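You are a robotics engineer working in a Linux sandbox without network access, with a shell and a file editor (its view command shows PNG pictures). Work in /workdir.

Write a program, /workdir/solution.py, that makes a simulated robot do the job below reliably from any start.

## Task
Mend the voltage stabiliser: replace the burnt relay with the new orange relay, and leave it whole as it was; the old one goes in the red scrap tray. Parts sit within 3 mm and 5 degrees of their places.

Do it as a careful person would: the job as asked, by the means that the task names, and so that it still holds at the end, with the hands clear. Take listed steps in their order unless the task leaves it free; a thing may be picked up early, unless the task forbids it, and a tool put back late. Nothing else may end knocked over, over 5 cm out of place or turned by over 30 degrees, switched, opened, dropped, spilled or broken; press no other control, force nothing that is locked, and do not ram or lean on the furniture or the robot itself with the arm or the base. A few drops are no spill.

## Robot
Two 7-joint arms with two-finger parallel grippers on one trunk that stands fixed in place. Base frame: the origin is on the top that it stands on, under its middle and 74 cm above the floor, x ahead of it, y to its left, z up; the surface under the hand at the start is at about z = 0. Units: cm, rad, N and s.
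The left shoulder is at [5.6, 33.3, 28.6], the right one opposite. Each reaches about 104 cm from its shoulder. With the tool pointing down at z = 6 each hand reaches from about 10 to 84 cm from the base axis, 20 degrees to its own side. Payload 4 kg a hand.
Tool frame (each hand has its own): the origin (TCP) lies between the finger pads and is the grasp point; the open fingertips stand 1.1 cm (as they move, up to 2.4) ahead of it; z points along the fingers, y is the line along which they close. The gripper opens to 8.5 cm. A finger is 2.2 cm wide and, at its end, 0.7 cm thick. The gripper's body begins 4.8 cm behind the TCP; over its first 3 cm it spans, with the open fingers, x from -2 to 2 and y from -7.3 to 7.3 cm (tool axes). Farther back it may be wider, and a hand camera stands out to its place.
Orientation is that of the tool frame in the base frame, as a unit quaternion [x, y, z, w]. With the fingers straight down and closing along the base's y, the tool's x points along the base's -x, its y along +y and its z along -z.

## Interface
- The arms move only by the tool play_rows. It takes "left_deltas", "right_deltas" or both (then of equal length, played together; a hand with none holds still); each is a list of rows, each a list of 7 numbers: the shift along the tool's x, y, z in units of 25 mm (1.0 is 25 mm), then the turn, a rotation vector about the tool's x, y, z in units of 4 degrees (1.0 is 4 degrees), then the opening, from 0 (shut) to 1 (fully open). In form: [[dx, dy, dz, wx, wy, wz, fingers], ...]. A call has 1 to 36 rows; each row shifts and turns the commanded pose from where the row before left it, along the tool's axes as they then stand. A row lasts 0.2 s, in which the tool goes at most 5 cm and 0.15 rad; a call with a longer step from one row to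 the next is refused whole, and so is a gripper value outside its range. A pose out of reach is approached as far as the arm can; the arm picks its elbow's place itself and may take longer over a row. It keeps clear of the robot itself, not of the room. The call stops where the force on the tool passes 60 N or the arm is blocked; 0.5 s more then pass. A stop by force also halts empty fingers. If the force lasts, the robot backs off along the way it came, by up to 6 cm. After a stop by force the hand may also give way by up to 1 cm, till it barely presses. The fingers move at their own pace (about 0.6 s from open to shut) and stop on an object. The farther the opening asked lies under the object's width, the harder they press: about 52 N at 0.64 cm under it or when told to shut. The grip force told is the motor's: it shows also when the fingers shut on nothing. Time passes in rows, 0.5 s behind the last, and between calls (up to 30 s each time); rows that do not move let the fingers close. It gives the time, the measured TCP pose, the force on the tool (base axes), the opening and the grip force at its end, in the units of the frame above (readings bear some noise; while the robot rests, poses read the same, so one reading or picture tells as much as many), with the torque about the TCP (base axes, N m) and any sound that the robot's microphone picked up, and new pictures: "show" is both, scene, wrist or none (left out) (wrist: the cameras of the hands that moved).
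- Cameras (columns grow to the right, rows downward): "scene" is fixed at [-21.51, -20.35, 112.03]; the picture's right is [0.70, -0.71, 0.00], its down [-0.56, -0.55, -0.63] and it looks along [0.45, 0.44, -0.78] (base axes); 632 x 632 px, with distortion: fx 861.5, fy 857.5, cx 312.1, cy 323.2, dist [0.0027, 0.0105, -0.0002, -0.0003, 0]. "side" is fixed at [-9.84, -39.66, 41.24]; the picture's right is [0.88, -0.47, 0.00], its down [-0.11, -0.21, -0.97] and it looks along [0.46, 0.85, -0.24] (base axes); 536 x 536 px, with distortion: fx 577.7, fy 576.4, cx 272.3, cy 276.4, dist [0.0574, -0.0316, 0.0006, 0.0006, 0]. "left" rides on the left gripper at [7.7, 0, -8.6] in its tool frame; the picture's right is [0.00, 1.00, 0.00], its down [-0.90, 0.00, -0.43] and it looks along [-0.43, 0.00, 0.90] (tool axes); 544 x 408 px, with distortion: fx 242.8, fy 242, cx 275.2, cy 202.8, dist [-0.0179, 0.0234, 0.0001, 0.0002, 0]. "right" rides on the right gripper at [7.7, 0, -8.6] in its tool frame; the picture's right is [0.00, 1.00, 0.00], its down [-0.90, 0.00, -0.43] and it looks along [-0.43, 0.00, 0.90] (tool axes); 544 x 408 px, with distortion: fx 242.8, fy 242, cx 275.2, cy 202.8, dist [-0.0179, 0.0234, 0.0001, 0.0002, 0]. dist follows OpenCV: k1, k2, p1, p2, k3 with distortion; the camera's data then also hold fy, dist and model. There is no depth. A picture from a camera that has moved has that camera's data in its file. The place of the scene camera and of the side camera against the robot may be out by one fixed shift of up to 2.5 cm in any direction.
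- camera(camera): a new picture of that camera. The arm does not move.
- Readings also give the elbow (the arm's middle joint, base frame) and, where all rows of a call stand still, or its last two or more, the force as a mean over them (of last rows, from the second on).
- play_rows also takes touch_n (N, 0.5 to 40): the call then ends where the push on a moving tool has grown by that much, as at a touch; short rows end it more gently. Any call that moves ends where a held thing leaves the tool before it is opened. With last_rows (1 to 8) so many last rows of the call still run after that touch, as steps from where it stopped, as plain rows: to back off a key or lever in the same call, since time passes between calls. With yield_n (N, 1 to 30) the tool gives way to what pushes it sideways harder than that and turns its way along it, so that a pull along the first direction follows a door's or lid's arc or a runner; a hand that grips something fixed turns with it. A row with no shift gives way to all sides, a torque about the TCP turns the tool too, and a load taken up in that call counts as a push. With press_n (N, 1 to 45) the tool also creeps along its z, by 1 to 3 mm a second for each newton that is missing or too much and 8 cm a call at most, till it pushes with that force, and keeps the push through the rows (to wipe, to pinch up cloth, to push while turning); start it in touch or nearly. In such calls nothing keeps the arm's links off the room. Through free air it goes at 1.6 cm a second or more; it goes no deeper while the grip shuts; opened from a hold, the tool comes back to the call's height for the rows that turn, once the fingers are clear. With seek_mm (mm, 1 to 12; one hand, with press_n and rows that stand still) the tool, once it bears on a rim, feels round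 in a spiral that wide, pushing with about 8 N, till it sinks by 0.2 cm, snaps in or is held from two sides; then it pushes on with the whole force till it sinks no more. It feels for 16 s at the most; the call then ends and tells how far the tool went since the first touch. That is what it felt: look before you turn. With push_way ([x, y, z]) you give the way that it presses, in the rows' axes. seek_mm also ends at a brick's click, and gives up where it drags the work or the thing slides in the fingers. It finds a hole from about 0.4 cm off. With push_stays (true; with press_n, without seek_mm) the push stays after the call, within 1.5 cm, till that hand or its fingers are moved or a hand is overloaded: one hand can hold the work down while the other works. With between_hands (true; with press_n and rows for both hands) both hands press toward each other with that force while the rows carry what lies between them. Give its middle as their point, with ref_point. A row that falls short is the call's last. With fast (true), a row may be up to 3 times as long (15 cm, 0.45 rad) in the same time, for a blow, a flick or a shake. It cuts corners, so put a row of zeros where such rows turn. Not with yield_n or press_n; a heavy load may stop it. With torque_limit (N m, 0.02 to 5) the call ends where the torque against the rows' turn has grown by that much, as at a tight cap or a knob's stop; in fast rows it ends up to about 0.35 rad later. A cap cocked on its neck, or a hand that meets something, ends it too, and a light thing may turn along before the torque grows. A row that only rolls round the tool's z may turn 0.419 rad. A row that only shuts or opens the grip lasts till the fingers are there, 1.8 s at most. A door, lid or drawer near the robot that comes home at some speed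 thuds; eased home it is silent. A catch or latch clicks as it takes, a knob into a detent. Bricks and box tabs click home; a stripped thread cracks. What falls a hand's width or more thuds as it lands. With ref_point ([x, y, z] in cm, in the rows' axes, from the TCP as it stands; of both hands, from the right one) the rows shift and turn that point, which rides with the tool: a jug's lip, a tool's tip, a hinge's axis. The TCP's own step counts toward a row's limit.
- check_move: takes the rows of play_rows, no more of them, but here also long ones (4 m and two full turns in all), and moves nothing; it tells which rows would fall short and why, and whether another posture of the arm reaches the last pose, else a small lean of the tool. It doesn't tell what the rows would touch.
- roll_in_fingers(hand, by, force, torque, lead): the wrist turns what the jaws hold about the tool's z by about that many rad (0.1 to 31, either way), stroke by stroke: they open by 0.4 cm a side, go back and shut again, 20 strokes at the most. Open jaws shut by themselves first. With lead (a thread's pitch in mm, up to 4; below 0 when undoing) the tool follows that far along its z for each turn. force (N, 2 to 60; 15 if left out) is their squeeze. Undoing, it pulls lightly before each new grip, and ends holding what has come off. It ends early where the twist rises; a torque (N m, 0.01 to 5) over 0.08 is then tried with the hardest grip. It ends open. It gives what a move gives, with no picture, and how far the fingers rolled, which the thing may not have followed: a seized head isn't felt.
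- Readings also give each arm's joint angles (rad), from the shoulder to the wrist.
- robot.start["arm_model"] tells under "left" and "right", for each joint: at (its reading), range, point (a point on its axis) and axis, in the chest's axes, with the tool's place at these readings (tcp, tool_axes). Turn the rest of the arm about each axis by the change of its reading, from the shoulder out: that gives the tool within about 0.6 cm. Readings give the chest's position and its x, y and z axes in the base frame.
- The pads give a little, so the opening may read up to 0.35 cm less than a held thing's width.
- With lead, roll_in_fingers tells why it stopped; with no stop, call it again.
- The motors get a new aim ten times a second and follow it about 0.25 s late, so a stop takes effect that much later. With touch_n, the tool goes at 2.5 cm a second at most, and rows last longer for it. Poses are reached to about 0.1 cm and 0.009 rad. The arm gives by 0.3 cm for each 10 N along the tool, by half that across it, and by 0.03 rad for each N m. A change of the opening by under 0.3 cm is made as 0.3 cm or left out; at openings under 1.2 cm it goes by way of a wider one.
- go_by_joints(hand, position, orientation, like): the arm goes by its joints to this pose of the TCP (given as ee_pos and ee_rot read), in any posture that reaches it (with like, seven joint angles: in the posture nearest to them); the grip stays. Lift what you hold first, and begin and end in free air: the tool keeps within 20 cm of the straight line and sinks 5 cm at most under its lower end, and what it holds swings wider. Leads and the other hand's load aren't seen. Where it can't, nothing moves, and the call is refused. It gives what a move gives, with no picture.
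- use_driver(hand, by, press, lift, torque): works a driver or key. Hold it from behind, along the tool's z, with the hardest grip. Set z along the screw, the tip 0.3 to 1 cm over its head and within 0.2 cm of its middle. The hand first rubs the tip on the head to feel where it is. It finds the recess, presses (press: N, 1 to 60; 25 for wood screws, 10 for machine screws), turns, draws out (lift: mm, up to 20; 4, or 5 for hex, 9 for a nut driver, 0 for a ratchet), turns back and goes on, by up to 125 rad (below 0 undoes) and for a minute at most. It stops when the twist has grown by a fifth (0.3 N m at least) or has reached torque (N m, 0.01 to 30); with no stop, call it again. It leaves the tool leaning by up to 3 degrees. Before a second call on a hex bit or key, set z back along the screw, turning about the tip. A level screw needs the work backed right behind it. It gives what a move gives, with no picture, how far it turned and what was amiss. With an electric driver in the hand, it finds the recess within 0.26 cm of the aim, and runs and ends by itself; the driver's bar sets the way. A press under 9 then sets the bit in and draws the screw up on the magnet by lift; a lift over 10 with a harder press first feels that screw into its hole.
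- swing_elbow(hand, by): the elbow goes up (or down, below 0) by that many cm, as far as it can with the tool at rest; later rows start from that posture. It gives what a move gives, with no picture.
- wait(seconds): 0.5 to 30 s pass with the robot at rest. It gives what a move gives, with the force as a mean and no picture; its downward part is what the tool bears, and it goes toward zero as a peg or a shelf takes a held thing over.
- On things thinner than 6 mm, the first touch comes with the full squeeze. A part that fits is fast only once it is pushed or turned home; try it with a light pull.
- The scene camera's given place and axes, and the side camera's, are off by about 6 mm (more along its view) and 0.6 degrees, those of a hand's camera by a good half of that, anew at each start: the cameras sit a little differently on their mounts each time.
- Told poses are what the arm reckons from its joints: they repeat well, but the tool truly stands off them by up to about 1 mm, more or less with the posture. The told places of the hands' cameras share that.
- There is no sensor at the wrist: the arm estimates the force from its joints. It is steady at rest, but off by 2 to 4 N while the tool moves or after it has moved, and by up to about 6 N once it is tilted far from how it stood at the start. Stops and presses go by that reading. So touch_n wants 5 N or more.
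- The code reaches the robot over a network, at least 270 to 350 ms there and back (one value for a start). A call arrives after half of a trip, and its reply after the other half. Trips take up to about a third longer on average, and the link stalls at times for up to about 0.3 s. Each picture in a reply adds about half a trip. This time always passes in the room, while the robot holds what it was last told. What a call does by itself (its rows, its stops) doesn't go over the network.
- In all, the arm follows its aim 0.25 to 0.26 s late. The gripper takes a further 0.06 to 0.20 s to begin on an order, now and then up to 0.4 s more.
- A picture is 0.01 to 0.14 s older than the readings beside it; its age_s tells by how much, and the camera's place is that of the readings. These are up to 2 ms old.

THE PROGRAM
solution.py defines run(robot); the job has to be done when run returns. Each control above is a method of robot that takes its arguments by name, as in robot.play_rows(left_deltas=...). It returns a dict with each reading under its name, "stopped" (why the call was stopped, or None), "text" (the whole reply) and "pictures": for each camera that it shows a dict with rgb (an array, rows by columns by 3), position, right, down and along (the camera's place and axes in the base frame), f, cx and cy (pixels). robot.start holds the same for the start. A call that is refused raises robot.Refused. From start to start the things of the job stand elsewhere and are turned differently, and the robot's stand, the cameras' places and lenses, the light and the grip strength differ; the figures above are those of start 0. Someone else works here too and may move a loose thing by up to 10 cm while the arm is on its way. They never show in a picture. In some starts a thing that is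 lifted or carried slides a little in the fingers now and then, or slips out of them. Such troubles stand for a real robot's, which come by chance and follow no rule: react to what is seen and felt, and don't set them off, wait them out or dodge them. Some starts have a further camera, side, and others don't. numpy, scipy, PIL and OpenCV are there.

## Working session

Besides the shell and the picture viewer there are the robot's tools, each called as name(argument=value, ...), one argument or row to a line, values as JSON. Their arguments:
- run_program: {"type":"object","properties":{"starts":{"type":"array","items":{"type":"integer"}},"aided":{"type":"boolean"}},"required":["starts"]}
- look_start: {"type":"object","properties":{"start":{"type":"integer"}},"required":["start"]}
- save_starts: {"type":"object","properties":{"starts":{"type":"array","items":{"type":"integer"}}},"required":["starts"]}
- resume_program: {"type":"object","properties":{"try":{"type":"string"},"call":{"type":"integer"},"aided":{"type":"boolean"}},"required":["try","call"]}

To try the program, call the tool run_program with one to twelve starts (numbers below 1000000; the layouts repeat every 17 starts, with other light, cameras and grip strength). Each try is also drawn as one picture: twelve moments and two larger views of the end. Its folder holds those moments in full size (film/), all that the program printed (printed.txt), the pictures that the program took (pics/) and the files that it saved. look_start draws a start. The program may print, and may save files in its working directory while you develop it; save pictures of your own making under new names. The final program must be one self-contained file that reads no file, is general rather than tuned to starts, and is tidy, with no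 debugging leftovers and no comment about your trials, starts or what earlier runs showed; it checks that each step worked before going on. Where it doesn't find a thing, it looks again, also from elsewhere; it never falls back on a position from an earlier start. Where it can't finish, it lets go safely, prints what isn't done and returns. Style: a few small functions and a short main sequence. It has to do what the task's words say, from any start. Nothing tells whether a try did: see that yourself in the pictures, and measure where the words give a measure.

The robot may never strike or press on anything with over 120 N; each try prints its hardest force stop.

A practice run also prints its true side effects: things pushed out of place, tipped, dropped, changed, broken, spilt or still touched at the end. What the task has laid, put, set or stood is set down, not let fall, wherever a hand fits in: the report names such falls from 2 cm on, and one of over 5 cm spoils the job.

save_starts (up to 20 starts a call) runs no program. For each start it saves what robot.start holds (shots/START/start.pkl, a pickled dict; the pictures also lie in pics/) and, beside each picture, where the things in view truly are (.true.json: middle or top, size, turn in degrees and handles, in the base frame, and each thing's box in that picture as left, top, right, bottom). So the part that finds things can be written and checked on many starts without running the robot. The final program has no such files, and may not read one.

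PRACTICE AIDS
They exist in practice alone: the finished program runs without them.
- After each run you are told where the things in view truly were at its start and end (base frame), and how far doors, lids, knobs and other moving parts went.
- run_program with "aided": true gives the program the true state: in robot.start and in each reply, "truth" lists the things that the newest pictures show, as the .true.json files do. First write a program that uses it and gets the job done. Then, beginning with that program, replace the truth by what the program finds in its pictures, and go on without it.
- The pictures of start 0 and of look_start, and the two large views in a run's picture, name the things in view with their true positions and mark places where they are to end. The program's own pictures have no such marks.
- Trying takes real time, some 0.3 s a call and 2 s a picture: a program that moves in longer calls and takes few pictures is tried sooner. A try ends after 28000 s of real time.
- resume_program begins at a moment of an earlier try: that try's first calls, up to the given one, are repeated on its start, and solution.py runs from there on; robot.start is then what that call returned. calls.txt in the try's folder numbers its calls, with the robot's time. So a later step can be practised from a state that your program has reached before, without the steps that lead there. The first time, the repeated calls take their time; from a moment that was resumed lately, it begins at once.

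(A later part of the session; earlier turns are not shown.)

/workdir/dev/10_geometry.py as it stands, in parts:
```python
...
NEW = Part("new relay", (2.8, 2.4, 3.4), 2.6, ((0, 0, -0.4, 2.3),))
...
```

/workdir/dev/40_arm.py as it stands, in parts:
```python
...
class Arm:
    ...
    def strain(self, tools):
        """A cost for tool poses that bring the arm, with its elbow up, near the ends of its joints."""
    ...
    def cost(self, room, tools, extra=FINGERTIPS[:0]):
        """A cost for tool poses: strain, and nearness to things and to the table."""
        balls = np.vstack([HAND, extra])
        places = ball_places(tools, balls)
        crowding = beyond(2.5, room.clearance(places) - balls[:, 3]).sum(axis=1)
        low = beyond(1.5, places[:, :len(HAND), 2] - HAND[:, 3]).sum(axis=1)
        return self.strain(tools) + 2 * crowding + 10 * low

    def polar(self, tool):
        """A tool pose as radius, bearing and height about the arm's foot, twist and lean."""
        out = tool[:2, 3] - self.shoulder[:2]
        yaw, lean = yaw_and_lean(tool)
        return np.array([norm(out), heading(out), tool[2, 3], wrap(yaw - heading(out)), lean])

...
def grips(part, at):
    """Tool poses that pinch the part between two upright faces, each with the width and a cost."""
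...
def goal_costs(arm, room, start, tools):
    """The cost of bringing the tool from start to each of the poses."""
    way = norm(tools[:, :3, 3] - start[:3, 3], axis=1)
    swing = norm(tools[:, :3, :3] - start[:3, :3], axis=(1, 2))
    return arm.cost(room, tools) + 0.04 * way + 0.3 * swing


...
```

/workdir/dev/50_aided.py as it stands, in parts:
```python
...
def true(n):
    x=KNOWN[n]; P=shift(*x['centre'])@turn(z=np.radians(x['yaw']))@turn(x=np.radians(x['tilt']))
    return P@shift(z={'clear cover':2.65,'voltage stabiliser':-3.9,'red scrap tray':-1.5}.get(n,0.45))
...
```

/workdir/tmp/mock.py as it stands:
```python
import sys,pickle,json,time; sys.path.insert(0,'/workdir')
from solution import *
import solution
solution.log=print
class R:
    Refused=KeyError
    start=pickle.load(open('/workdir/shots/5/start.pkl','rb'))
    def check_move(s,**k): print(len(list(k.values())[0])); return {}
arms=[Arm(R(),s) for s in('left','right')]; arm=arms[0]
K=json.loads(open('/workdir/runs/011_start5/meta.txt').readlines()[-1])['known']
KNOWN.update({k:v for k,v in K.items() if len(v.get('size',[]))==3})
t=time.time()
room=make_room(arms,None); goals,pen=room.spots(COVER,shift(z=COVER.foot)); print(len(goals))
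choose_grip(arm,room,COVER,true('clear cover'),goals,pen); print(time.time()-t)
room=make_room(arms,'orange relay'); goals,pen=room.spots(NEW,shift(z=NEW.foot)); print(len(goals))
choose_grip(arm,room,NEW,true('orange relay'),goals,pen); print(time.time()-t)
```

```bash
cd /workdir && sed -i '$d' tmp/mock.py && cat >> tmp/mock.py <<'E'
at=true('orange relay'); print(at)
for tool,w,c in grips(NEW,at):
    ends=goals@inv(at)@tool; cs=pen+goal_costs(arm,room,tool,ends); i=cs.argmin()
    if cs[i]<400: print(arm.polar(tool)[3:],'strain',arm.strain(tool[None]),'cost',arm.cost(room,tool[None]),'| end',ends[i][:3,3],arm.polar(ends[i])[3:],arm.strain(ends[i][None]),cs[i].round(1))
E
python3 tmp/mock.py | tail -30
```

```text
12528
[[ 0.48  0.   -0.87 15.81]
 [-0.87  0.   -0.48  6.58]
 [ 0.    1.    0.    1.2 ]
 [ 0.    0.    0.    1.  ]]
[1.74 0.35] strain [0.42] cost [50.2] | end [16.   10.32  3.16] [-0.42 -1.22] [0.] 315.1
[1.75 0.44] strain [1.15] cost [121.47] | end [16.    8.31  3.3 ] [-0.38 -1.13] [0.] 170.9
[1.75 0.52] strain [1.91] cost [230.58] | end [14.44  6.37  3.42] [-0.05 -1.05] [0.] 88.1
[1.75 0.61] strain [2.63] cost [306.87] | end [14.43  6.4   3.55] [-0.05 -0.96] [0.] 32.3
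[1.76 0.7 ] strain [3.26] cost [354.64] | end [14.42  6.45  3.66] [-0.05 -0.87] [0.] 4.3
[1.76 0.79] strain [3.82] cost [377.37] | end [13.49  7.6   3.77] [ 1.02 -0.79] [0.] 0.7
[1.77 0.87] strain [4.3] cost [387.46] | end [15.4   5.62  3.86] [ 0.98 -0.7 ] [0.] 0.7
[1.77 0.96] strain [4.71] cost [399.64] | end [15.17  6.67  3.95] [ 1.76 -0.61] [0.] 0.7
[1.77 1.05] strain [5.08] cost [390.72] | end [15.06  6.61  4.03] [ 1.76 -0.52] [0.] 0.7
[1.77 1.13] strain [5.42] cost [437.69] | end [15.05  6.28  4.09] [ 1.51 -0.44] [0.] 0.7
[1.78 1.22] strain [5.73] cost [507.05] | end [14.9   6.24  4.15] [ 1.51 -0.35] [0.] 0.7
[-1.37 -1.22] strain [0.11] cost [1047.3] | end [14.9   4.24  4.15] [-1.61  0.35] [0.] 0.7
[-1.37 -1.13] strain [0.06] cost [800.51] | end [17.05  2.28  4.09] [-1.65  0.44] [0.03] 0.8
[-1.37 -1.05] strain [0.02] cost [650.2] | end [17.19 -1.68  4.03] [-1.62  0.52] [0.01] 0.9
[-1.37 -0.96] strain [0.] cost [582.72] | end [17.3  -3.65  3.95] [-1.61  0.61] [0.06] 1.1
[-1.38 -0.87] strain [0.] cost [515.63] | end [17.4  -7.62  3.86] [-1.58  0.7 ] [0.01] 1.2
[-1.38 -0.79] strain [0.] cost [479.6] | end [17.49 -9.6   3.77] [-1.57  0.79] [0.03] 1.3
[-1.38 -0.7 ] strain [0.] cost [455.68] | end [ 17.61 -10.     3.66] [-1.83  0.87] [0.07] 1.3
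[-1.39 -0.61] strain [0.] cost [419.2] | end [ 17.6  -12.43   3.55] [-2.08  0.96] [0.04] 1.4
[-1.39 -0.52] strain [0.] cost [322.06] | end [ 17.63 -12.44   3.42] [-2.08  1.05] [0.03] 1.4
[-1.4  -0.44] strain [0.] cost [191.19] | end [ 13.64 -14.44   3.3 ] [-1.99  1.13] [0.] 1.5
[-1.4  -0.35] strain [0.] cost [107.14] | end [  9.63 -14.44   3.16] [-1.91  1.22] [0.] 6.9
[-1.41 -0.26] strain [0.] cost [53.13] | end [  5.6  -14.43   3.03] [-1.82  1.31] [0.02] 38.1
[-1.41 -0.17] strain [0.] cost [29.88] | end [ 14.43 -16.42   2.89] [1.66 1.4 ] [0.02] 113.1
[-1.42 -0.09] strain [0.03] cost [19.24] | end [ 14.41 -14.43   2.74] [1.66 1.48] [0.36] 395.5
```

```bash
cd /workdir && ls && ls dev runs && wc -l dev/*.py && cat dev/05_log.py dev/10_geometry.py dev/30_room.py
```

```text
dev
mont.py
pics
pr.sh
runs
shots
solution.py
start0
tmp
dev:
05_log.py
10_geometry.py
30_room.py
40_arm.py
50_aided.py
base0.py
kin0.py

runs:
002_start0
003_start0
005_start0
006_start102
006_start119
006_start136
006_start17
006_start34
006_start51
006_start68
006_start85
007_start102
008_start102
009_start102
010_start5
011_start5
    4 dev/05_log.py
   82 dev/10_geometry.py
   42 dev/30_room.py
  185 dev/40_arm.py
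   91 dev/50_aided.py
   44 dev/base0.py
   20 dev/kin0.py
  468 total
import numpy as np
np.set_printoptions(precision=2, suppress=True, linewidth=200)
def log(*a):
    with open('log.txt', 'a') as f: print(*a, file=f)
"""Replace the burnt relay of the voltage stabiliser.

Lengths are in cm and angles in rad; a pose is a 4 x 4 matrix in the base frame.
"""
from collections import namedtuple
from itertools import product

import cv2
import numpy as np
from numpy.linalg import inv, norm
from scipy import ndimage
from scipy.optimize import least_squares
from scipy.spatial.transform import Rotation

# The stabiliser's frame lies on the table: x along the row of relays, y towards their stripes.
CASE = np.array([20.0, 12.5, 7.0])
BOARD = np.array([15.2, 5.2, 0.8])
SOCKETS = (-5.0, 0.0, 5.0)
HOOD = np.array([16.2, 6.2, 7.5])
TRAY = np.array([10.0, 12.0, 3.0])
TRAY_FLOOR = 0.4

# A part's frame lies in the middle of the block that is gripped: the relay's body, the cover's
# handle. foot is that point's height when the part stands; bulk holds balls (x, y, z, radius).
Part = namedtuple("Part", "name size foot bulk")
NEW = Part("new relay", (2.8, 2.4, 3.4), 2.6, ((0, 0, -0.4, 2.3),))
BURNT = NEW._replace(name="burnt relay")
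COVER = Part("cover", (6.0, 1.4, 2.2), 6.4, tuple((x, 0, -3.5, 4.0) for x in (-5.5, 0, 5.5)))


class Trouble(Exception):
    """A step did not work out."""


# ---------------------------------------------------------------- geometry

def shift(x=0.0, y=0.0, z=0.0):
    pose = np.eye(4)
    pose[:3, 3] = x, y, z
    return pose


def turn(x=0.0, y=0.0, z=0.0):
    pose = np.eye(4)
    pose[:3, :3] = cv2.Rodrigues(np.array([x, y, z], float))[0]
    return pose


def flat(x, y, yaw, z=0.0):
    return shift(x, y, z) @ turn(z=yaw)


def apply(pose, points):
    return np.asarray(points) @ pose[:3, :3].T + pose[:3, 3]


def heading(vector):
    return np.arctan2(vector[1], vector[0])


def wrap(angle):
    return (angle + np.pi) % (2 * np.pi) - np.pi


def apart(a, b):
    """Distance and angle between two poses."""
    return norm(a[:3, 3] - b[:3, 3]), Rotation.from_matrix(a[:3, :3].T @ b[:3, :3]).magnitude()


def tool_pose(point, yaw, lean):
    """Fingers down and the camera towards yaw; a positive lean swings the fingertips that way."""
    return shift(*point) @ turn(z=yaw) @ turn(x=np.pi) @ turn(y=lean)


def yaw_and_lean(tool):
    return heading(tool[:3, 1]) + np.pi / 2, np.arctan2(tool[2, 0], -tool[2, 2])


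def beyond(value, limit):
    return np.maximum(value - limit, 0.0) ** 2


# ---------------------------------------------------------------- free space

CELLS = np.stack(np.meshgrid(np.arange(-20.0, 80), np.arange(-80.0, 81), indexing="ij"), axis=-1)


class Room:
    """For each 1 cm cell: how high things may stand there, and whether it is bare table."""

    def __init__(self, heights, bare):
        self.heights, self.bare, self.distances = heights, bare, None

    def mark(self, pose, size, height):
        across = pose[:2, np.argmax(norm(pose[:2, :2], axis=0) > 0.7)]
        local = (CELLS - pose[:2, 3]) @ turn(z=heading(across))[:2, :2]
        inside = (np.abs(local) <= np.asarray(size)[:2] / 2).all(axis=-1)
        self.heights[inside], self.bare[inside], self.distances = height, False, None

    def clearance(self, points):
        """Distance from the points to the nearest thing that stands on the table."""
        if self.distances is None:
            free = np.arange(50) > self.heights[..., None] - 0.01
            self.distances = ndimage.distance_transform_edt(free)
        index = np.moveaxis(points - [*CELLS[0, 0], 0], -1, 0)
        return ndimage.map_coordinates(self.distances, index, order=1, mode="nearest")

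    def spots(self, part, rest):
        """Poses on bare table for a part that rests as the pose rest does."""
        space = ndimage.distance_transform_edt(self.bare)
        turned = np.array([turn(z=yaw) @ rest for yaw in np.radians(np.arange(0, 360, 15))])
        cells = CELLS[::2, ::2][space[::2, ::2] > 3]
        poses = np.tile(turned, (len(cells), 1, 1))
        poses[:, :2, 3] = np.repeat(cells, len(turned), axis=0)
        bulk = np.array(part.bulk)
        index = np.moveaxis(ball_places(poses, bulk)[..., :2] - CELLS[0, 0], -1, 0)
        spare = (ndimage.map_coordinates(space, index, order=1) - bulk[:, 3]).min(axis=1)
        return poses[spare > 0.7], 0.3 * beyond(3.0, spare[spare > 0.7])


def ball_places(poses, balls):
    return np.einsum("nij,kj->nki", poses[:, :3, :3], balls[:, :3]) + poses[:, None, :3, 3]
```

```bash
cd /workdir && cat dev/40_arm.py
```

```text
# ---------------------------------------------------------------- the arms

FULL_OPENING = 8.5
HOVER = 6.0
# Balls (x, y, z, radius) in the tool frame around the knuckles, the cameras, the hand and the wrist.
HAND = np.array([(0, 3.2, -2, 1.5), (0, -3.2, -2, 1.5), (0, 4.6, -6, 2.2), (0, -4.6, -6, 2.2),
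                 (8, 0, -9.3, 2.6), (6, 3, -15, 2.5), (6, -3, -15, 2.5), (-4, 0, -11, 2.4),
                 (0, 0, -10, 4.4), (0, 0, -16, 4.6), (0, 0, -23, 5), (0, 0, -31, 7)])
FINGERTIPS = np.array([(0, 2.6, 1.2, 1.2), (0, -2.6, 1.2, 1.2)])


def fingertip_lead(opening):
    """How far the fingertips, which swing on links, stand ahead of the TCP."""
    return np.sqrt(5.7 ** 2 - (opening / 2 - 0.5) ** 2) - 3.28


class Arm:
    """One arm: its commanded pose, what it holds, and its moves."""

    def __init__(self, robot, side):
        model = robot.start["arm_model"][side]
        joints = np.array([*model["point"], model["tcp"]]) + robot.start["chest position"]
        self.robot, self.side, self.reply = robot, side, robot.start
        self.shoulder = np.array([*joints[0, :2], joints[1, 2]])
        self.links = norm(np.diff(joints[1::2], axis=0), axis=1)
        self.roll_sign = np.sign(model["axis"][0][2])
        self.aim, self.opening = self.pose(), FULL_OPENING
        self.part, self.in_hand = None, None
        self.mount_error = np.zeros(6)

    def read(self, name):
        return self.reply[f"{self.side}_{name}"]

    def pose(self):
        return shift(*self.read("ee_pos")) @ turn(*Rotation.from_quat(self.read("ee_rot")).as_rotvec())

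    def rows(self, path, step, swing):
        rows = []
        for a, b in zip([self.aim, *path], path):
            move = inv(a) @ b
            spin = Rotation.from_matrix(move[:3, :3]).as_rotvec()
            count = int(max(norm(move[:3, 3]) / step, norm(spin) / swing)) + 1
            for i in range(count):
                ahead = move[:3, 3] @ turn(*spin * i / count)[:3, :3]
                rows.append([*ahead / count / 2.5, *np.degrees(spin) / count / 4,
                             self.opening / FULL_OPENING])
        return np.array(rows).tolist()

    def follow(self, path, step=3.5, **options):
        """Move through the poses of path. Returns why the arm stopped early, or None."""
        rows = self.rows(path, step, 0.13)
        for i in range(0, len(rows), 36):
            self.reply = self.robot.play_rows(**{f"{self.side}_deltas": rows[i:i + 36]}, **options)
            if self.reply["stopped"] or "press_n" in options:
                self.aim = self.pose()
                return self.reply["stopped"]
        self.aim = path[-1]
        return None

    def can_follow(self, path):
        try:
            reply = self.robot.check_move(**{f"{self.side}_deltas": self.rows(path, 100, 3)})
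        except self.robot.Refused:
            return False
        return f"{self.side} hand would fall short" not in reply

    def rise(self, height, step=2.5, **options):
        return self.follow([shift(z=height) @ self.aim], step, **options)

    def fingers(self, opening):
        self.opening = min(opening, FULL_OPENING)
        self.follow([self.aim])

    def strain(self, tools):
        """A cost for tool poses that bring the arm, with its elbow up, near the ends of its joints."""
        upper, fore, hand = self.links
        span = tools[:, :3, 3] - hand * tools[:, :3, 2] - self.shoulder
        length = norm(span, axis=1)
        along = span / length[:, None]
        hinge = np.cross([0, 0, 1], along)
        hinge /= norm(hinge, axis=1, keepdims=True) + 1e-9
        cosine = np.clip((length ** 2 + fore ** 2 - upper ** 2) / (2 * length * fore), -1, 1)[:, None]
        forearm = cosine * along + np.sqrt(1 - cosine ** 2) * np.cross(hinge, along)
        x, y, z = np.einsum("nij,ni->jn", tools[:, :3, :3], forearm)
        forward_bend = np.sum(np.cross(forearm, tools[:, :3, 2]) * hinge, axis=1)
        return (10 * beyond(26.0, length) + beyond(length, 67.0) + beyond(16.0, norm(span[:, :2], axis=1))
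                + 300 * beyond(np.arccos(np.clip(z, -1, 1)), 1.8) + 100 * beyond(0.25, forward_bend)
                + 30 * beyond(np.abs(np.arctan2(y, x)), 2.6) + 30 * beyond(np.abs(heading(span.T)), 1.9))

    def cost(self, room, tools, extra=FINGERTIPS[:0]):
        """A cost for tool poses: strain, and nearness to things and to the table."""
        balls = np.vstack([HAND, extra])
        places = ball_places(tools, balls)
        crowding = beyond(2.5, room.clearance(places) - balls[:, 3]).sum(axis=1)
        low = beyond(1.5, places[:, :len(HAND), 2] - HAND[:, 3]).sum(axis=1)
        return self.strain(tools) + 2 * crowding + 10 * low

    def polar(self, tool):
        """A tool pose as radius, bearing and height about the arm's foot, twist and lean."""
        out = tool[:2, 3] - self.shoulder[:2]
        yaw, lean = yaw_and_lean(tool)
        return np.array([norm(out), heading(out), tool[2, 3], wrap(yaw - heading(out)), lean])

    def from_polar(self, radius, bearing, height, twist, lean):
        point = apply(flat(*self.shoulder[:2], bearing), [radius, 0, height])
        return tool_pose(point, bearing + twist, lean)

    def route(self, room, start, goal, part=None, in_hand=None):
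        """The lowest clear way: up, round the arm's foot, and down."""
        a, b = self.polar(start), self.polar(goal)
        if start is self.aim:
            joints = self.read("joint angles")
            twist = self.roll_sign * (joints[4] + joints[6])
            a[3] = twist + wrap(a[3] - twist)
        extra = FINGERTIPS
        if part:
            bulk = np.array(part.bulk)
            extra = np.vstack([extra, np.c_[apply(in_hand, bulk[:, :3]), bulk[:, 3]]])
        arcs = []
        for height in range(8, 45, 3):
            a[2], b[2] = max(a[2], height), max(b[2], height)
            arc = np.array([self.from_polar(*point) for point in np.linspace(a, b, 25)])
            arcs.append((self.cost(room, arc, extra).max() + 0.1 * height, arc))
        return [*min(arcs, key=lambda entry: entry[0])[1][::3], goal]

    def travel(self, room, goal):
        path = self.route(room, self.aim, goal, self.part, self.in_hand)
        stopped = self.follow(path)
        self.check_hold()
        if stopped or apart(self.pose(), goal)[0] > 1.0:
            self.aim = self.pose()
            raise Trouble(f"the {self.side} hand did not get to its place ({stopped})")

    def check_hold(self):
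        if self.part and self.read("opening") < min(self.part.size) - 0.5:
            part, self.part = self.part, None
            raise Trouble(f"the {part.name} is not in the fingers")


def grips(part, at):
    """Tool poses that pinch the part between two upright faces, each with the width and a cost."""
    level = [axis for axis in (0, 1) if abs(at[2, axis]) < 0.5]
    underside = at[2, 3] - np.abs(at[2, :3]) @ part.size / 2
    for axis, side, lean in product(level, (1, -1), np.radians(np.arange(-70, 71, 5))):
        width = part.size[axis]
        tool = tool_pose(at[:3, 3], heading(at[:3, axis]) + side * np.pi / 2, lean)
        lowest = at[2, 3] - 0.7 * np.cos(lean) - 1.1 * abs(np.sin(lean))
        tool = shift(z=max(underside + 0.3 - lowest, 0)) @ tool @ shift(z=0.7 - fingertip_lead(width))
        yield tool, width, 4 * lean ** 2 + width - min(part.size)


def goal_costs(arm, room, start, tools):
    """The cost of bringing the tool from start to each of the poses."""
    way = norm(tools[:, :3, 3] - start[:3, 3], axis=1)
    swing = norm(tools[:, :3, :3] - start[:3, :3], axis=(1, 2))
    return arm.cost(room, tools) + 0.04 * way + 0.3 * swing


def best_first(costs, count):
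    """Indices of the few cheapest choices that are fit for use."""
    order = np.argsort(costs)
    return order[costs[order] < 60][:count]


def choose_grip(arm, room, part, at, goals, penalties):
    """The grip and its width with which the arm best takes the part to one of the goals."""
    choices = []
    for tool, width, cost in grips(part, at):
        cost += arm.cost(room, tool[None])[0]
        if cost < 60 and len(goals):
            ends = goals @ inv(at) @ tool
            costs = cost + penalties + goal_costs(arm, room, tool, ends)
            choices.append((costs.min(), tool, width, ends[costs.argmin()]))
    for index in best_first(np.array([choice[0] for choice in choices]), 12):
        cost, tool, width, end = choices[index]
        above, above_end = shift(z=HOVER) @ tool, shift(z=HOVER) @ end
        there = arm.route(room, arm.aim, above)
        onward = arm.route(room, above, above_end, part, inv(tool) @ at)
        ok = arm.can_follow([*there, tool, *onward, end])
        log('grip', part.name, ok, round(cost, 1), width, arm.polar(tool), end[:3, 3], arm.polar(end))  # DEV
        if ok:
            return tool, width
    raise Trouble(f"the {arm.side} hand finds no way to move the {part.name}")
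```

```bash
cd /workdir && cat dev/50_aided.py; cat tmp/mock.py
```

```text
KNOWN={}
import json
def look(arm,tag):
    r=arm.robot.camera(camera=arm.side); note(r)
    with open('meta.txt','a') as f: print(json.dumps(dict(tag=tag,tool=arm.pose().tolist(),opening=arm.read('opening'),known=KNOWN)),file=f)
def note(r):
    for x in r['truth']:
        if 'centre' not in x or len(x.get('size',[]))<3: continue
        n=x['name']
        if n=='orange relay':
            s=KNOWN.get('voltage stabiliser')
            if x['centre'][2]>8.9 and (s is None or 4<norm(np.subtract(x['centre'],s['centre'])[:2])<6) and x['centre'][2]<9.3: continue
        elif n not in('voltage stabiliser','clear cover','burnt relay','red scrap tray','relay block'): n+=str(np.round(np.array(x['centre'][:2])/4))
        if n in KNOWN and norm(np.subtract(x['centre'],KNOWN[n]['centre']))>0.25: log('   moved',n,x['centre'],x.get('yaw'),x.get('tilt'))
        KNOWN[n]=x
def true(n):
    x=KNOWN[n]; P=shift(*x['centre'])@turn(z=np.radians(x['yaw']))@turn(x=np.radians(x['tilt']))
    return P@shift(z={'clear cover':2.65,'voltage stabiliser':-3.9,'red scrap tray':-1.5}.get(n,0.45))
NAME={NEW:'orange relay',BURNT:'burnt relay',COVER:'clear cover'}
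def make_room(arms,skip):
    t=KNOWN['relay block']['centre']
    room=Room(np.zeros(CELLS.shape[:2]),(CELLS[...,0]>-3)&(CELLS[...,0]<50)&(CELLS[...,1]<t[1]+42)&((CELLS[...,1]>t[1]-6)|(CELLS[...,0]<t[0]-5)))
    for n,x in KNOWN.items():
        if n!=skip: room.mark(flat(*x['centre'][:2],np.radians(x.get('yaw',0))),np.array(x['size'])+1,x['foot_top_z'][1] if 'foot_top_z' in x else 1)
    for a in arms: room.mark(shift(*a.shoulder),(10,10),50)
    room.mark(shift(),(13,11),13); room.mark(shift(-6),(14,6),50)
    return room
def pick(arm,room,part,goals,pen):
    for _ in range(3):
        at=true(NAME[part])
        tool,width=choose_grip(arm,room,part,at,goals,pen)
        arm.travel(room,shift(z=HOVER)@tool); look(arm,'pick '+part.name)
        if apart(at,true(NAME[part]))[0]<0.3: break
    arm.fingers(width+(1.0 if part==BURNT and width>2.6 else 2.0))
    st=arm.follow([tool],1.0,touch_n=10); log('down',st,arm.read('joint angles'))
    arm.fingers(0); arm.part=part; arm.in_hand=inv(arm.pose())@at; log('grip',arm.read('opening'),arm.read('finger_force'),arm.read('ft_force'))
    st=arm.rise(2.5,0.25); log('pull',st,arm.reply.get('heard'),arm.read('ft_force'),arm.pose()[:3,3]-arm.aim[:3,3])
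    arm.rise(HOVER-2.5); arm.check_hold()
def carry(arm,room,goals,pen):
    ends=goals@inv(arm.in_hand); costs=pen+goal_costs(arm,room,arm.aim,ends)
    for i in best_first(costs,30):
        above=shift(z=HOVER)@ends[i]
        if arm.can_follow([*arm.route(room,arm.aim,above,arm.part,arm.in_hand),ends[i]]):
            arm.travel(room,above); look(arm,'carry '+arm.part.name)
            now=inv(arm.pose())@true(NAME[arm.part]); log('slid',(now-arm.in_hand)[:3,3],np.degrees(apart(now,arm.in_hand)[1]).round(1))
            return goals[i]
    raise Trouble('no way')
def release(arm):
    arm.fingers(arm.read('opening')+(1.0 if arm.aim[2,3]>9 else 2.0)); arm.part=None
    arm.rise(HOVER); arm.fingers(8.5); look(arm,'after')
def set_down(arm,goal):
    end=goal@inv(arm.in_hand)
    arm.follow([shift(z=1)@end],1.0,touch_n=10)
    st=arm.follow([shift(z=-0.8)@end],0.15,touch_n=6); log('set',bool(st),arm.pose()[:3,3]-end[:3,3],arm.read('joint angles'),arm.read('elbow'))
    release(arm)
def push_home(arm,goal):
    end=goal@inv(arm.in_hand)
    arm.follow([shift(z=1.3)@end],1.0,touch_n=10)
    st=arm.follow([arm.aim]*5,press_n=40,seek_mm=4,push_way=(-arm.aim[2,:3]).tolist())
    log('push',st,arm.reply.get('heard'),[v for k,v in arm.reply.items() if 'first touch' in k],arm.pose()[:3,3]-end[:3,3])
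    release(arm)
def run(robot):
    try: job(robot)
    except Trouble as e:
        print('TROUBLE',e); log('TROUBLE',e); note(robot.camera(camera='scene')); note(robot.camera(camera='left'))
def job(robot):
    arms=[Arm(robot,s) for s in ('left','right')]; arm,other=arms; note(robot.start)
    room=Room(np.full(CELLS.shape[:2],27.0),None)
    other.travel(room,other.from_polar(28,-0.3,38,other.polar(other.aim)[3],0))
    for b in (45,5,-40,-80):
        arm.travel(room,arm.from_polar(28,np.radians(b),38,0,0.2)); look(arm,'survey')
    log('moved none')
    case=lambda: true('voltage stabiliser')@turn(z=np.pi)
    room=make_room(arms,None); goals,pen=room.spots(COVER,shift(z=COVER.foot))
    pen=pen+0.03*beyond(22,norm(goals[:,:2,3]-true('orange relay')[:2,3],axis=1))
    pick(arm,room,COVER,goals,pen); room=make_room(arms,'clear cover'); room.mark(case(),(13,3),11.2); set_down(arm,carry(arm,room,goals,pen))
    def rm(skip):
        room=make_room(arms,skip); room.mark(case(),(13,3),11.2); return room
    room=rm(None); goals=np.array([true('red scrap tray')@flat(0,0,a,TRAY_FLOOR+NEW.foot) for a in np.arange(12)*np.pi/6])
    pick(arm,room,BURNT,goals,0); set_down(arm,carry(arm,room,goals,0))
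    for _ in range(3):
        if true('orange relay')[2,2]>0.9: break
        room=rm('orange relay'); goals,pen=room.spots(NEW,shift(z=NEW.foot))
        g2,p2=room.spots(NEW,shift(z=1.2)@turn(x=np.pi/2))
        nxt=g2@turn(z=-np.pi/2)@turn(x=np.pi)@turn(y=np.radians(60))@shift(z=-1.8)
        goals=np.concatenate([goals,g2]); pen=np.r_[pen,p2+15+arm.cost(room,nxt)]
        pick(arm,room,NEW,goals,pen); set_down(arm,carry(arm,room,goals,pen))
    room=rm('orange relay'); goals=(case()@shift(z=9.5))[None]
    pick(arm,room,NEW,goals,0); carry(arm,room,goals,0); push_home(arm,case()@shift(z=9.5))
    room=rm(None); G=lambda:np.array([case()@flat(0,0,a,13.4) for a in (0,np.pi)])
    pick(arm,room,COVER,G(),0); room=rm('clear cover'); push_home(arm,carry(arm,room,G(),0))
import sys,pickle,json,time; sys.path.insert(0,'/workdir')
from solution import *
import solution
solution.log=print
class R:
    Refused=KeyError
    start=pickle.load(open('/workdir/shots/5/start.pkl','rb'))
    def check_move(s,**k): print(len(list(k.values())[0])); return {}
arms=[Arm(R(),s) for s in('left','right')]; arm=arms[0]
K=json.loads(open('/workdir/runs/011_start5/meta.txt').readlines()[-1])['known']
KNOWN.update({k:v for k,v in K.items() if len(v.get('size',[]))==3})
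t=time.time()
room=make_room(arms,None); goals,pen=room.spots(COVER,shift(z=COVER.foot)); print(len(goals))
choose_grip(arm,room,COVER,true('clear cover'),goals,pen); print(time.time()-t)
room=make_room(arms,'orange relay'); goals,pen=room.spots(NEW,shift(z=NEW.foot)); print(len(goals))
at=true('orange relay'); print(at)
for tool,w,c in grips(NEW,at):
    ends=goals@inv(at)@tool; cs=pen+goal_costs(arm,room,tool,ends); i=cs.argmin()
    if cs[i]<400: print(arm.polar(tool)[3:],'strain',arm.strain(tool[None]),'cost',arm.cost(room,tool[None]),'| end',ends[i][:3,3],arm.polar(ends[i])[3:],arm.strain(ends[i][None]),cs[i].round(1))
```

```bash
cd /workdir && cat dev/05_log.py dev/10_geometry.py dev/30_room.py dev/40_arm.py dev/50_aided.py > solution.py && cat pr.sh && python -c "import solution"
```

```text
sed 's/stopped in row \([0-9]*\) (\w* hand): the force on the tool changed by as much as was asked[^[]*/TOUCH \1 /' $1/printed.txt | cut -c1-${2:-260}
```

run_program(
  starts=[0,5],
  aided=true,
)

```text
start 0: the program ran to its end; ended at 252 s after 114 calls; force stops 0; side effects: none; picture: runs/012_start0/film.png
truly, at the start (base frame, cm): voltage stabiliser middle [24.1, 20.8, 3.9], turned -88.0 degrees; orange relay middle [23.9, 25.8, 9.1], turned 92.0 degrees; orange relay middle [24.3, 15.8, 9.1], turned 92.0 degrees; orange relay middle [39.0, 14.0, 1.2], turned -97.0 degrees; clear cover middle [24.1, 20.8, 10.8], turned -88.0 degrees; burnt relay middle [24.1, 20.8, 9.1], turned 92.0 degrees; red scrap tray top [28.3, 40.0, 0.4], turned 90.0 degrees; relay block middle [26.8, 4.0, 0.8], turned -90.0 degrees; leaflet middle [56.5, 19.2, 13.3], turned -98.0 degrees; orange pack cover middle [46.3, -15.5, 6.6], turned -90.0 degrees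; cell holder middle [36.3, -15.5, 0.9], turned -90.0 degrees; cell holder middle [26.8, -15.5, 0.9], turned -90.0 degrees; red scrap tray middle [28.3, 40.0, 1.5], turned -90.0 degrees; blue spacer middle [37.3, -27.5, 1.5], turned 90.0 degrees; black thumb nut middle [43.3, -27.5, 0.8], turned 90.0 degrees; yellow banana plug middle [40.7, 58.2, 0.6], turned 90.0 degrees
truly, at the end (base frame, cm): voltage stabiliser middle [24.1, 20.8, 3.9], turned -88.0 degrees; orange relay middle [23.9, 25.8, 9.1], turned 92.0 degrees; orange relay middle [24.3, 15.8, 9.1], turned 92.0 degrees; orange relay middle [24.1, 20.8, 9.3], turned 92.0 degrees; clear cover middle [24.1, 20.9, 10.9], turned -87.0 degrees; burnt relay middle [28.1, 40.0, 2.6], turned 150.0 degrees; red scrap tray top [28.3, 40.0, 0.4], turned 90.0 degrees; relay block middle [26.8, 4.0, 0.8], turned -90.0 degrees; red scrap tray middle [28.3, 40.0, 1.5], turned -90.0 degrees; leaflet middle [56.5, 19.2, 13.3], turned -98.0 degrees; teal cell middle [31.6, -45.8, 3.8], turned -60.0 degrees; teal cell middle [27.0, -45.8, 3.8], turned 160.0 degrees; teal cell middle [31.6, -50.0, 3.8], turned 80.0 degrees; teal cell middle [27.0, -50.0, 3.8], turned 90.0 degrees; teal cell middle [31.6, -54.2, 3.8], turned 10.0 degrees; blue spacer middle [37.3, -32.5, 1.5], turned 90.0 degrees

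start 5: the program ran to its end; ended at 248 s after 114 calls; force stops 0; side effects: none; picture: runs/012_start5/film.png
truly, at the start (base frame, cm): voltage stabiliser middle [20.6, 31.1, 3.9], turned -86.0 degrees; orange relay middle [20.2, 36.1, 9.1], turned 94.0 degrees; orange relay middle [20.9, 26.1, 9.1], turned 94.0 degrees; orange relay middle [16.2, 6.8, 1.2], turned -61.0 degrees; clear cover middle [20.6, 31.1, 10.8], turned -86.0 degrees; burnt relay middle [20.6, 31.1, 9.1], turned 94.0 degrees; red scrap tray top [28.3, 50.0, 0.4], turned 90.0 degrees; leaflet middle [54.5, 27.9, 13.3], turned -102.0 degrees; red scrap tray middle [28.3, 50.0, 1.5], turned -90.0 degrees; orange pack cover middle [46.3, -5.5, 6.6], turned -90.0 degrees; yellow banana plug middle [40.7, 68.2, 0.6], turned 90.0 degrees; yellow banana plug middle [40.7, 73.4, 0.6], turned 90.0 degrees; cell holder middle [36.3, -5.5, 0.9], turned -90.0 degrees; yellow banana lead middle [28.5, 70.8, 0.3]; relay block middle [26.8, 14.0, 0.8], turned -90.0 degrees; cell holder middle [26.8, -5.5, 0.9], turned -90.0 degrees
truly, at the end (base frame, cm): voltage stabiliser middle [20.6, 31.1, 3.9], turned -86.0 degrees; orange relay middle [20.2, 36.1, 9.1], turned 94.0 degrees; orange relay middle [20.9, 26.1, 9.1], turned 94.0 degrees; orange relay middle [20.6, 31.1, 9.1], turned 94.0 degrees; clear cover middle [20.6, 31.1, 10.8], turned -85.0 degrees; burnt relay middle [28.4, 49.9, 2.6], turned -150.0 degrees; red scrap tray top [28.3, 50.0, 0.4], turned 90.0 degrees; relay block middle [26.8, 14.0, 0.8], turned -90.0 degrees; red scrap tray middle [28.3, 50.0, 1.5], turned -90.0 degrees; teal cell middle [31.6, -40.0, 3.8], turned 80.0 degrees; teal cell middle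 [31.6, -44.2, 3.8], turned 10.0 degrees; teal cell middle [31.6, -35.8, 3.8], turned -60.0 degrees; teal cell middle [27.0, -40.0, 3.8], turned 90.0 degrees; teal cell middle [27.0, -35.8, 3.8], turned 160.0 degrees; leaflet middle [54.5, 27.9, 13.3], turned -102.0 degrees; cell block middle [29.3, -40.0, 1.2], turned -90.0 degrees
```

View /workdir/start0/pics/000_scene.png

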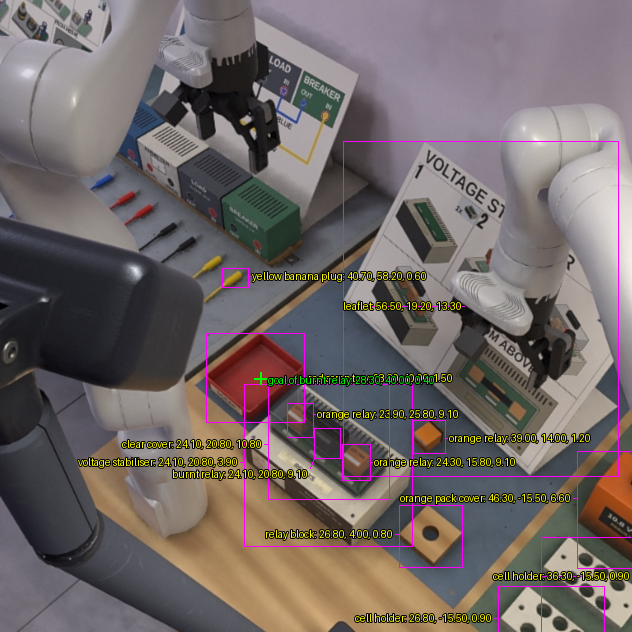

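```bash
cd /workdir && cut -c1-260 runs/012_start0/log.txt; echo; cut -c1-260 runs/012_start5/log.txt
```

```text
moved none
grip cover True 3.4 1.4 [22.1  -0.61 15.27 -0.93 -0.26] [10.   15.56  8.22] [17.9  -1.34  8.22 -0.23 -0.26]
down None [0.147, 0.302, -0.838, 2.255, 0.442, 0.963, 0.244]
grip 1.4 52.2 [-1.1, 0.3, 1.7]
pull None pop [0.4, -0.5, -1.6] [ 0.   -0.03  0.09]
   moved clear cover [9.9, 16.0, 9.8] -90.0 0
slid [-0.02  0.04 -0.02] 0.3
set True [-0.04 -0.1   0.03] [0.801, 0.517, -0.812, 2.405, 0.562, 0.728, -0.511] [20.7, 18.9, 65.38]
   moved clear cover [9.9, 15.9, 3.8] -90.0 0
grip burnt relay True 4.2 2.4 [21.92 -0.6  11.22 -0.94 -0.09] [28.43 39.93  4.67] [23.48  0.3   4.67 -0.82 -0.09]
down None [-0.003, 0.325, -0.834, 2.417, 0.508, 0.637, 0.286]
grip 2.39 51.9 [1.5, -0.8, 2.2]
pull None pop [0.7, 0.3, -1.1] [-0.03  0.06 -0.06]
   moved burnt relay [28.1, 40.1, 8.4] 150.0 0
slid [-0.06 -0.02  0.01] 0.3
set True [-0.13  0.05  0.04] [-0.457, 0.49, -0.297, 2.457, 0.609, 0.347, 0.115] [23.38, 42.21, 65.8]
   moved burnt relay [28.1, 40.0, 2.6] 150.0 0
grip new relay True 17.7 2.8 [37.54 -0.53  2.84 -2.74 -0.09] [35.9   3.9   2.84] [41.73 -0.77  2.84 -1.58 -0.09]
down None [-0.068, 0.846, -0.92, 2.155, 1.232, 0.726, 1.545]
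grip 2.81 51.7 [1.5, -0.2, 1.6]
pull None None [1.2, 0.4, -0.8] [-0.05 -0.    0.22]
   moved orange relay [36.3, 4.1, 7.4] -45.0 89
slid [ 0.2  -0.15  0.02] 0.9
set True [ 0.07 -0.    0.04] [0.363, 0.82, -0.712, 1.939, 0.927, 0.764, 0.693] [34.8, 22.79, 57.6]
   moved orange relay [36.3, 4.0, 1.2] -45.0 90
grip new relay True 2.7 2.8 [41.94 -0.79  2.88 -1.56 -0.52] [37.16  2.54  3.42] [43.58 -0.77  3.42  1.82  1.05]
down None [0.801, 0.892, -0.527, 1.848, 1.056, 1.084, 0.34]
grip 2.81 51.6 [-0.3, -0.3, 1.6]
pull None None [0.0, -0.8, -1.2] [-0.04  0.01  0.06]
   moved orange relay [37.9, 4.1, 7.8] 150.0 1
slid [-0.23 -0.    0.24] 0.9
set True [-0.11 -0.1   0.35] [1.435, 1.189, 0.342, 1.372, 0.452, 1.367, -2.506] [11.9, -5.71, 44.1]
   moved orange relay [37.9, 3.9, 2.2] 150.0 0
grip new relay True 24.4 2.4 [43.19 -0.74  4.33 -2.93  0.  ] [24.1  20.8  11.18] [21.84 -0.59 11.18  2.2   0.  ]
down None [0.606, 0.679, -0.185, 1.894, 0.206, 0.588, 2.737]
grip 2.39 51.2 [1.5, -1.6, 1.7]
pull None None [1.3, 0.8, -0.8] [-0.02  0.07  0.07]
   moved orange relay [24.2, 21.0, 15.0] 92.0 1
slid [0.09 0.19 0.06] 1.1
push stopped in row 5 (left hand): it sank and bears again, or is held from two sides; the commanded pose is now the measured one None [[-0.07, -0.15, -0.53]] [-0.19 -0.14  0.37]
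   moved orange relay [24.1, 20.8, 9.3] 92.0 2
grip cover True 3.3 1.4 [17.97 -1.35  8.27 -0.22 -0.26] [24.12 20.36 15.22] [22.1  -0.61 15.22 -0.93 -0.26]
down None [1.4, 0.368, -0.019, 2.421, 0.084, 0.616, 0.075]
grip 1.4 51.4 [1.4, 1.1, 0.9]
pull None None [1.3, 1.1, -1.0] [-0.05 -0.02  0.14]
   moved clear cover [24.2, 20.8, 16.9] -88.0 1
slid [-0.05 -0.01  0.02] 1.2
push None None [[0.13, 0.1, -0.01]] [0.14 0.07 0.15]
   moved clear cover [24.1, 20.9, 10.9] -87.0 0

moved none
grip cover True 4.3 1.4 [14.88 -0.18 15.3  -1.32 -0.44] [34.   31.27  8.25] [28.05 -0.06  8.25 -1.51 -0.44]
down None [0.649, 0.143, -0.148, 2.452, 0.375, 0.929, 0.415]
grip 1.4 60.2 [-2.9, 0.2, 0.0]
pull None pop [-1.6, 2.1, -1.6] [0.09 0.01 0.15]
   moved clear cover [34.0, 32.0, 9.8] -90.0 0
slid [0.06 0.08 0.05] 0.1
set True [0.05 0.06 0.08] [0.545, 0.496, 0.086, 2.265, 0.576, 0.675, 0.593] [23.39, 23.09, 65.62]
   moved clear cover [34.0, 32.1, 3.8] -90.0 0
grip burnt relay True 11.5 2.4 [14.91 -0.18 11.   -1.32 -0.52] [29.03 50.42  4.45] [28.87  0.65  4.45 -0.12 -0.52]
down None [0.789, 0.365, -0.082, 2.484, 0.471, 0.789, 0.209]
grip 2.39 60.9 [-0.5, 1.4, 1.3]
pull None pop [-1.3, 1.4, -2.2] [-0.05 -0.05  0.03]
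   moved burnt relay [28.3, 49.9, 8.5] -150.0 0
slid [-0.03  0.01  0.01] 0.2
set True [ 0.04 -0.02  0.  ] [-0.271, 0.813, 0.499, 1.887, -0.288, 1.065, 0.414] [35.49, 41.81, 57.29]
   moved burnt relay [28.4, 49.9, 2.6] -150.0 0
grip new relay True 16.1 2.8 [28.18 -1.22  2.85  1.72  0.  ] [16.    4.    2.85] [30.68 -1.24  2.85  2.55  0.  ]
down None [1.178, 0.545, -0.042, 2.386, 0.096, 0.215, -1.817]
grip 2.8 60.5 [-1.6, -0.1, 0.3]
pull None None [-1.7, -0.8, -1.6] [ 0.01 -0.07  0.09]
   moved orange relay [16.2, 4.4, 7.2] -15.0 90
slid [0.07 0.07 0.04] 0.2
set True [ 0.01 -0.09  0.01] [1.302, 0.562, 0.084, 2.313, -0.152, 0.272, -2.395] [12.5, 11.5, 64.2]
   moved orange relay [16.2, 4.3, 1.2] -15.0 90
grip new relay False 2.7 2.8 [31.41 -1.25  2.89 -0.58 -0.44] [ 12.53 -12.85   3.3 ] [46.31 -1.43  3.3   1.95  1.13]
grip new relay False 3.0 2.8 [31.52 -1.25  2.88 -0.58 -0.52] [ 12.54 -12.84   3.42] [46.31 -1.43  3.42  1.95  1.05]
grip new relay False 3.5 2.8 [31.62 -1.25  2.85 -0.58 -0.61] [ 14.4  -12.43   3.55] [46.2  -1.39  3.55  1.65  0.96]
grip new relay True 3.9 2.8 [31.71 -1.26  2.81 -0.58 -0.7 ] [ 13.61 -10.     3.66] [43.67 -1.4   3.66 -1.75  0.87]
down None [1.096, 1.054, -0.628, 1.667, 0.654, 1.396, -0.227]
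grip 2.8 60.8 [-0.5, 2.2, 1.2]
pull None None [0.3, 0.5, -1.2] [0.03 0.04 0.02]
   moved orange relay [12.1, -10.0, 8.2] -89.0 0
slid [ 0.03 -0.07  0.01] 0.7
set True [0.1  0.14 0.02] [0.337, 1.587, -1.384, 1.506, 0.672, 1.236, 1.541] [46.11, 20.1, 28.51]
   moved orange relay [12.1, -9.9, 2.2] -89.0 0
grip new relay True 29.1 2.8 [43.28 -1.44  4.24 -1.68 -0.26] [21.03 31.13 11.09] [15.14 -0.12 11.09  0.19 -0.26]
down None [1.038, 0.953, -0.949, 1.883, 1.189, 1.115, 0.522]
grip 2.8 60.9 [-0.7, -1.4, 1.2]
pull None None [-1.0, -1.3, -0.5] [ 0.03 -0.04 -0.05]
   moved orange relay [20.8, 31.0, 15.1] 94.0 0
slid [-0.   -0.03  0.07] 0.3
push stopped in row 5 (left hand): it sank and bears again, or is held from two sides; the commanded pose is now the measured one snap [[-0.18, 0.1, -0.89]] [ 0.03 -0.06  0.04]
   moved orange relay [20.6, 31.1, 9.1] 94.0 1
grip cover True 4.3 1.4 [28.05 -0.06  8.3  -1.51 -0.44] [20.65 30.38 15.25] [14.88 -0.18 15.25 -1.32 -0.44]
down None [0.012, 0.599, -0.634, 2.251, 0.922, 0.932, 0.195]
grip 1.4 60.5 [-1.3, 0.8, 0.3]
pull None None [-1.0, 1.1, -2.3] [ 0.    0.11 -0.  ]
   moved clear cover [20.6, 31.1, 16.7] -86.0 0
slid [ 0.07 -0.02  0.01] 0.1
push stopped in row 5 (left hand): it sank and bears again, or is held from two sides; the commanded pose is now the measured one snap [[-0.05, 0.03, -0.16]] [-0.04  0.04  0.02]
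   moved clear cover [20.6, 31.1, 10.8] -85.0 0
```

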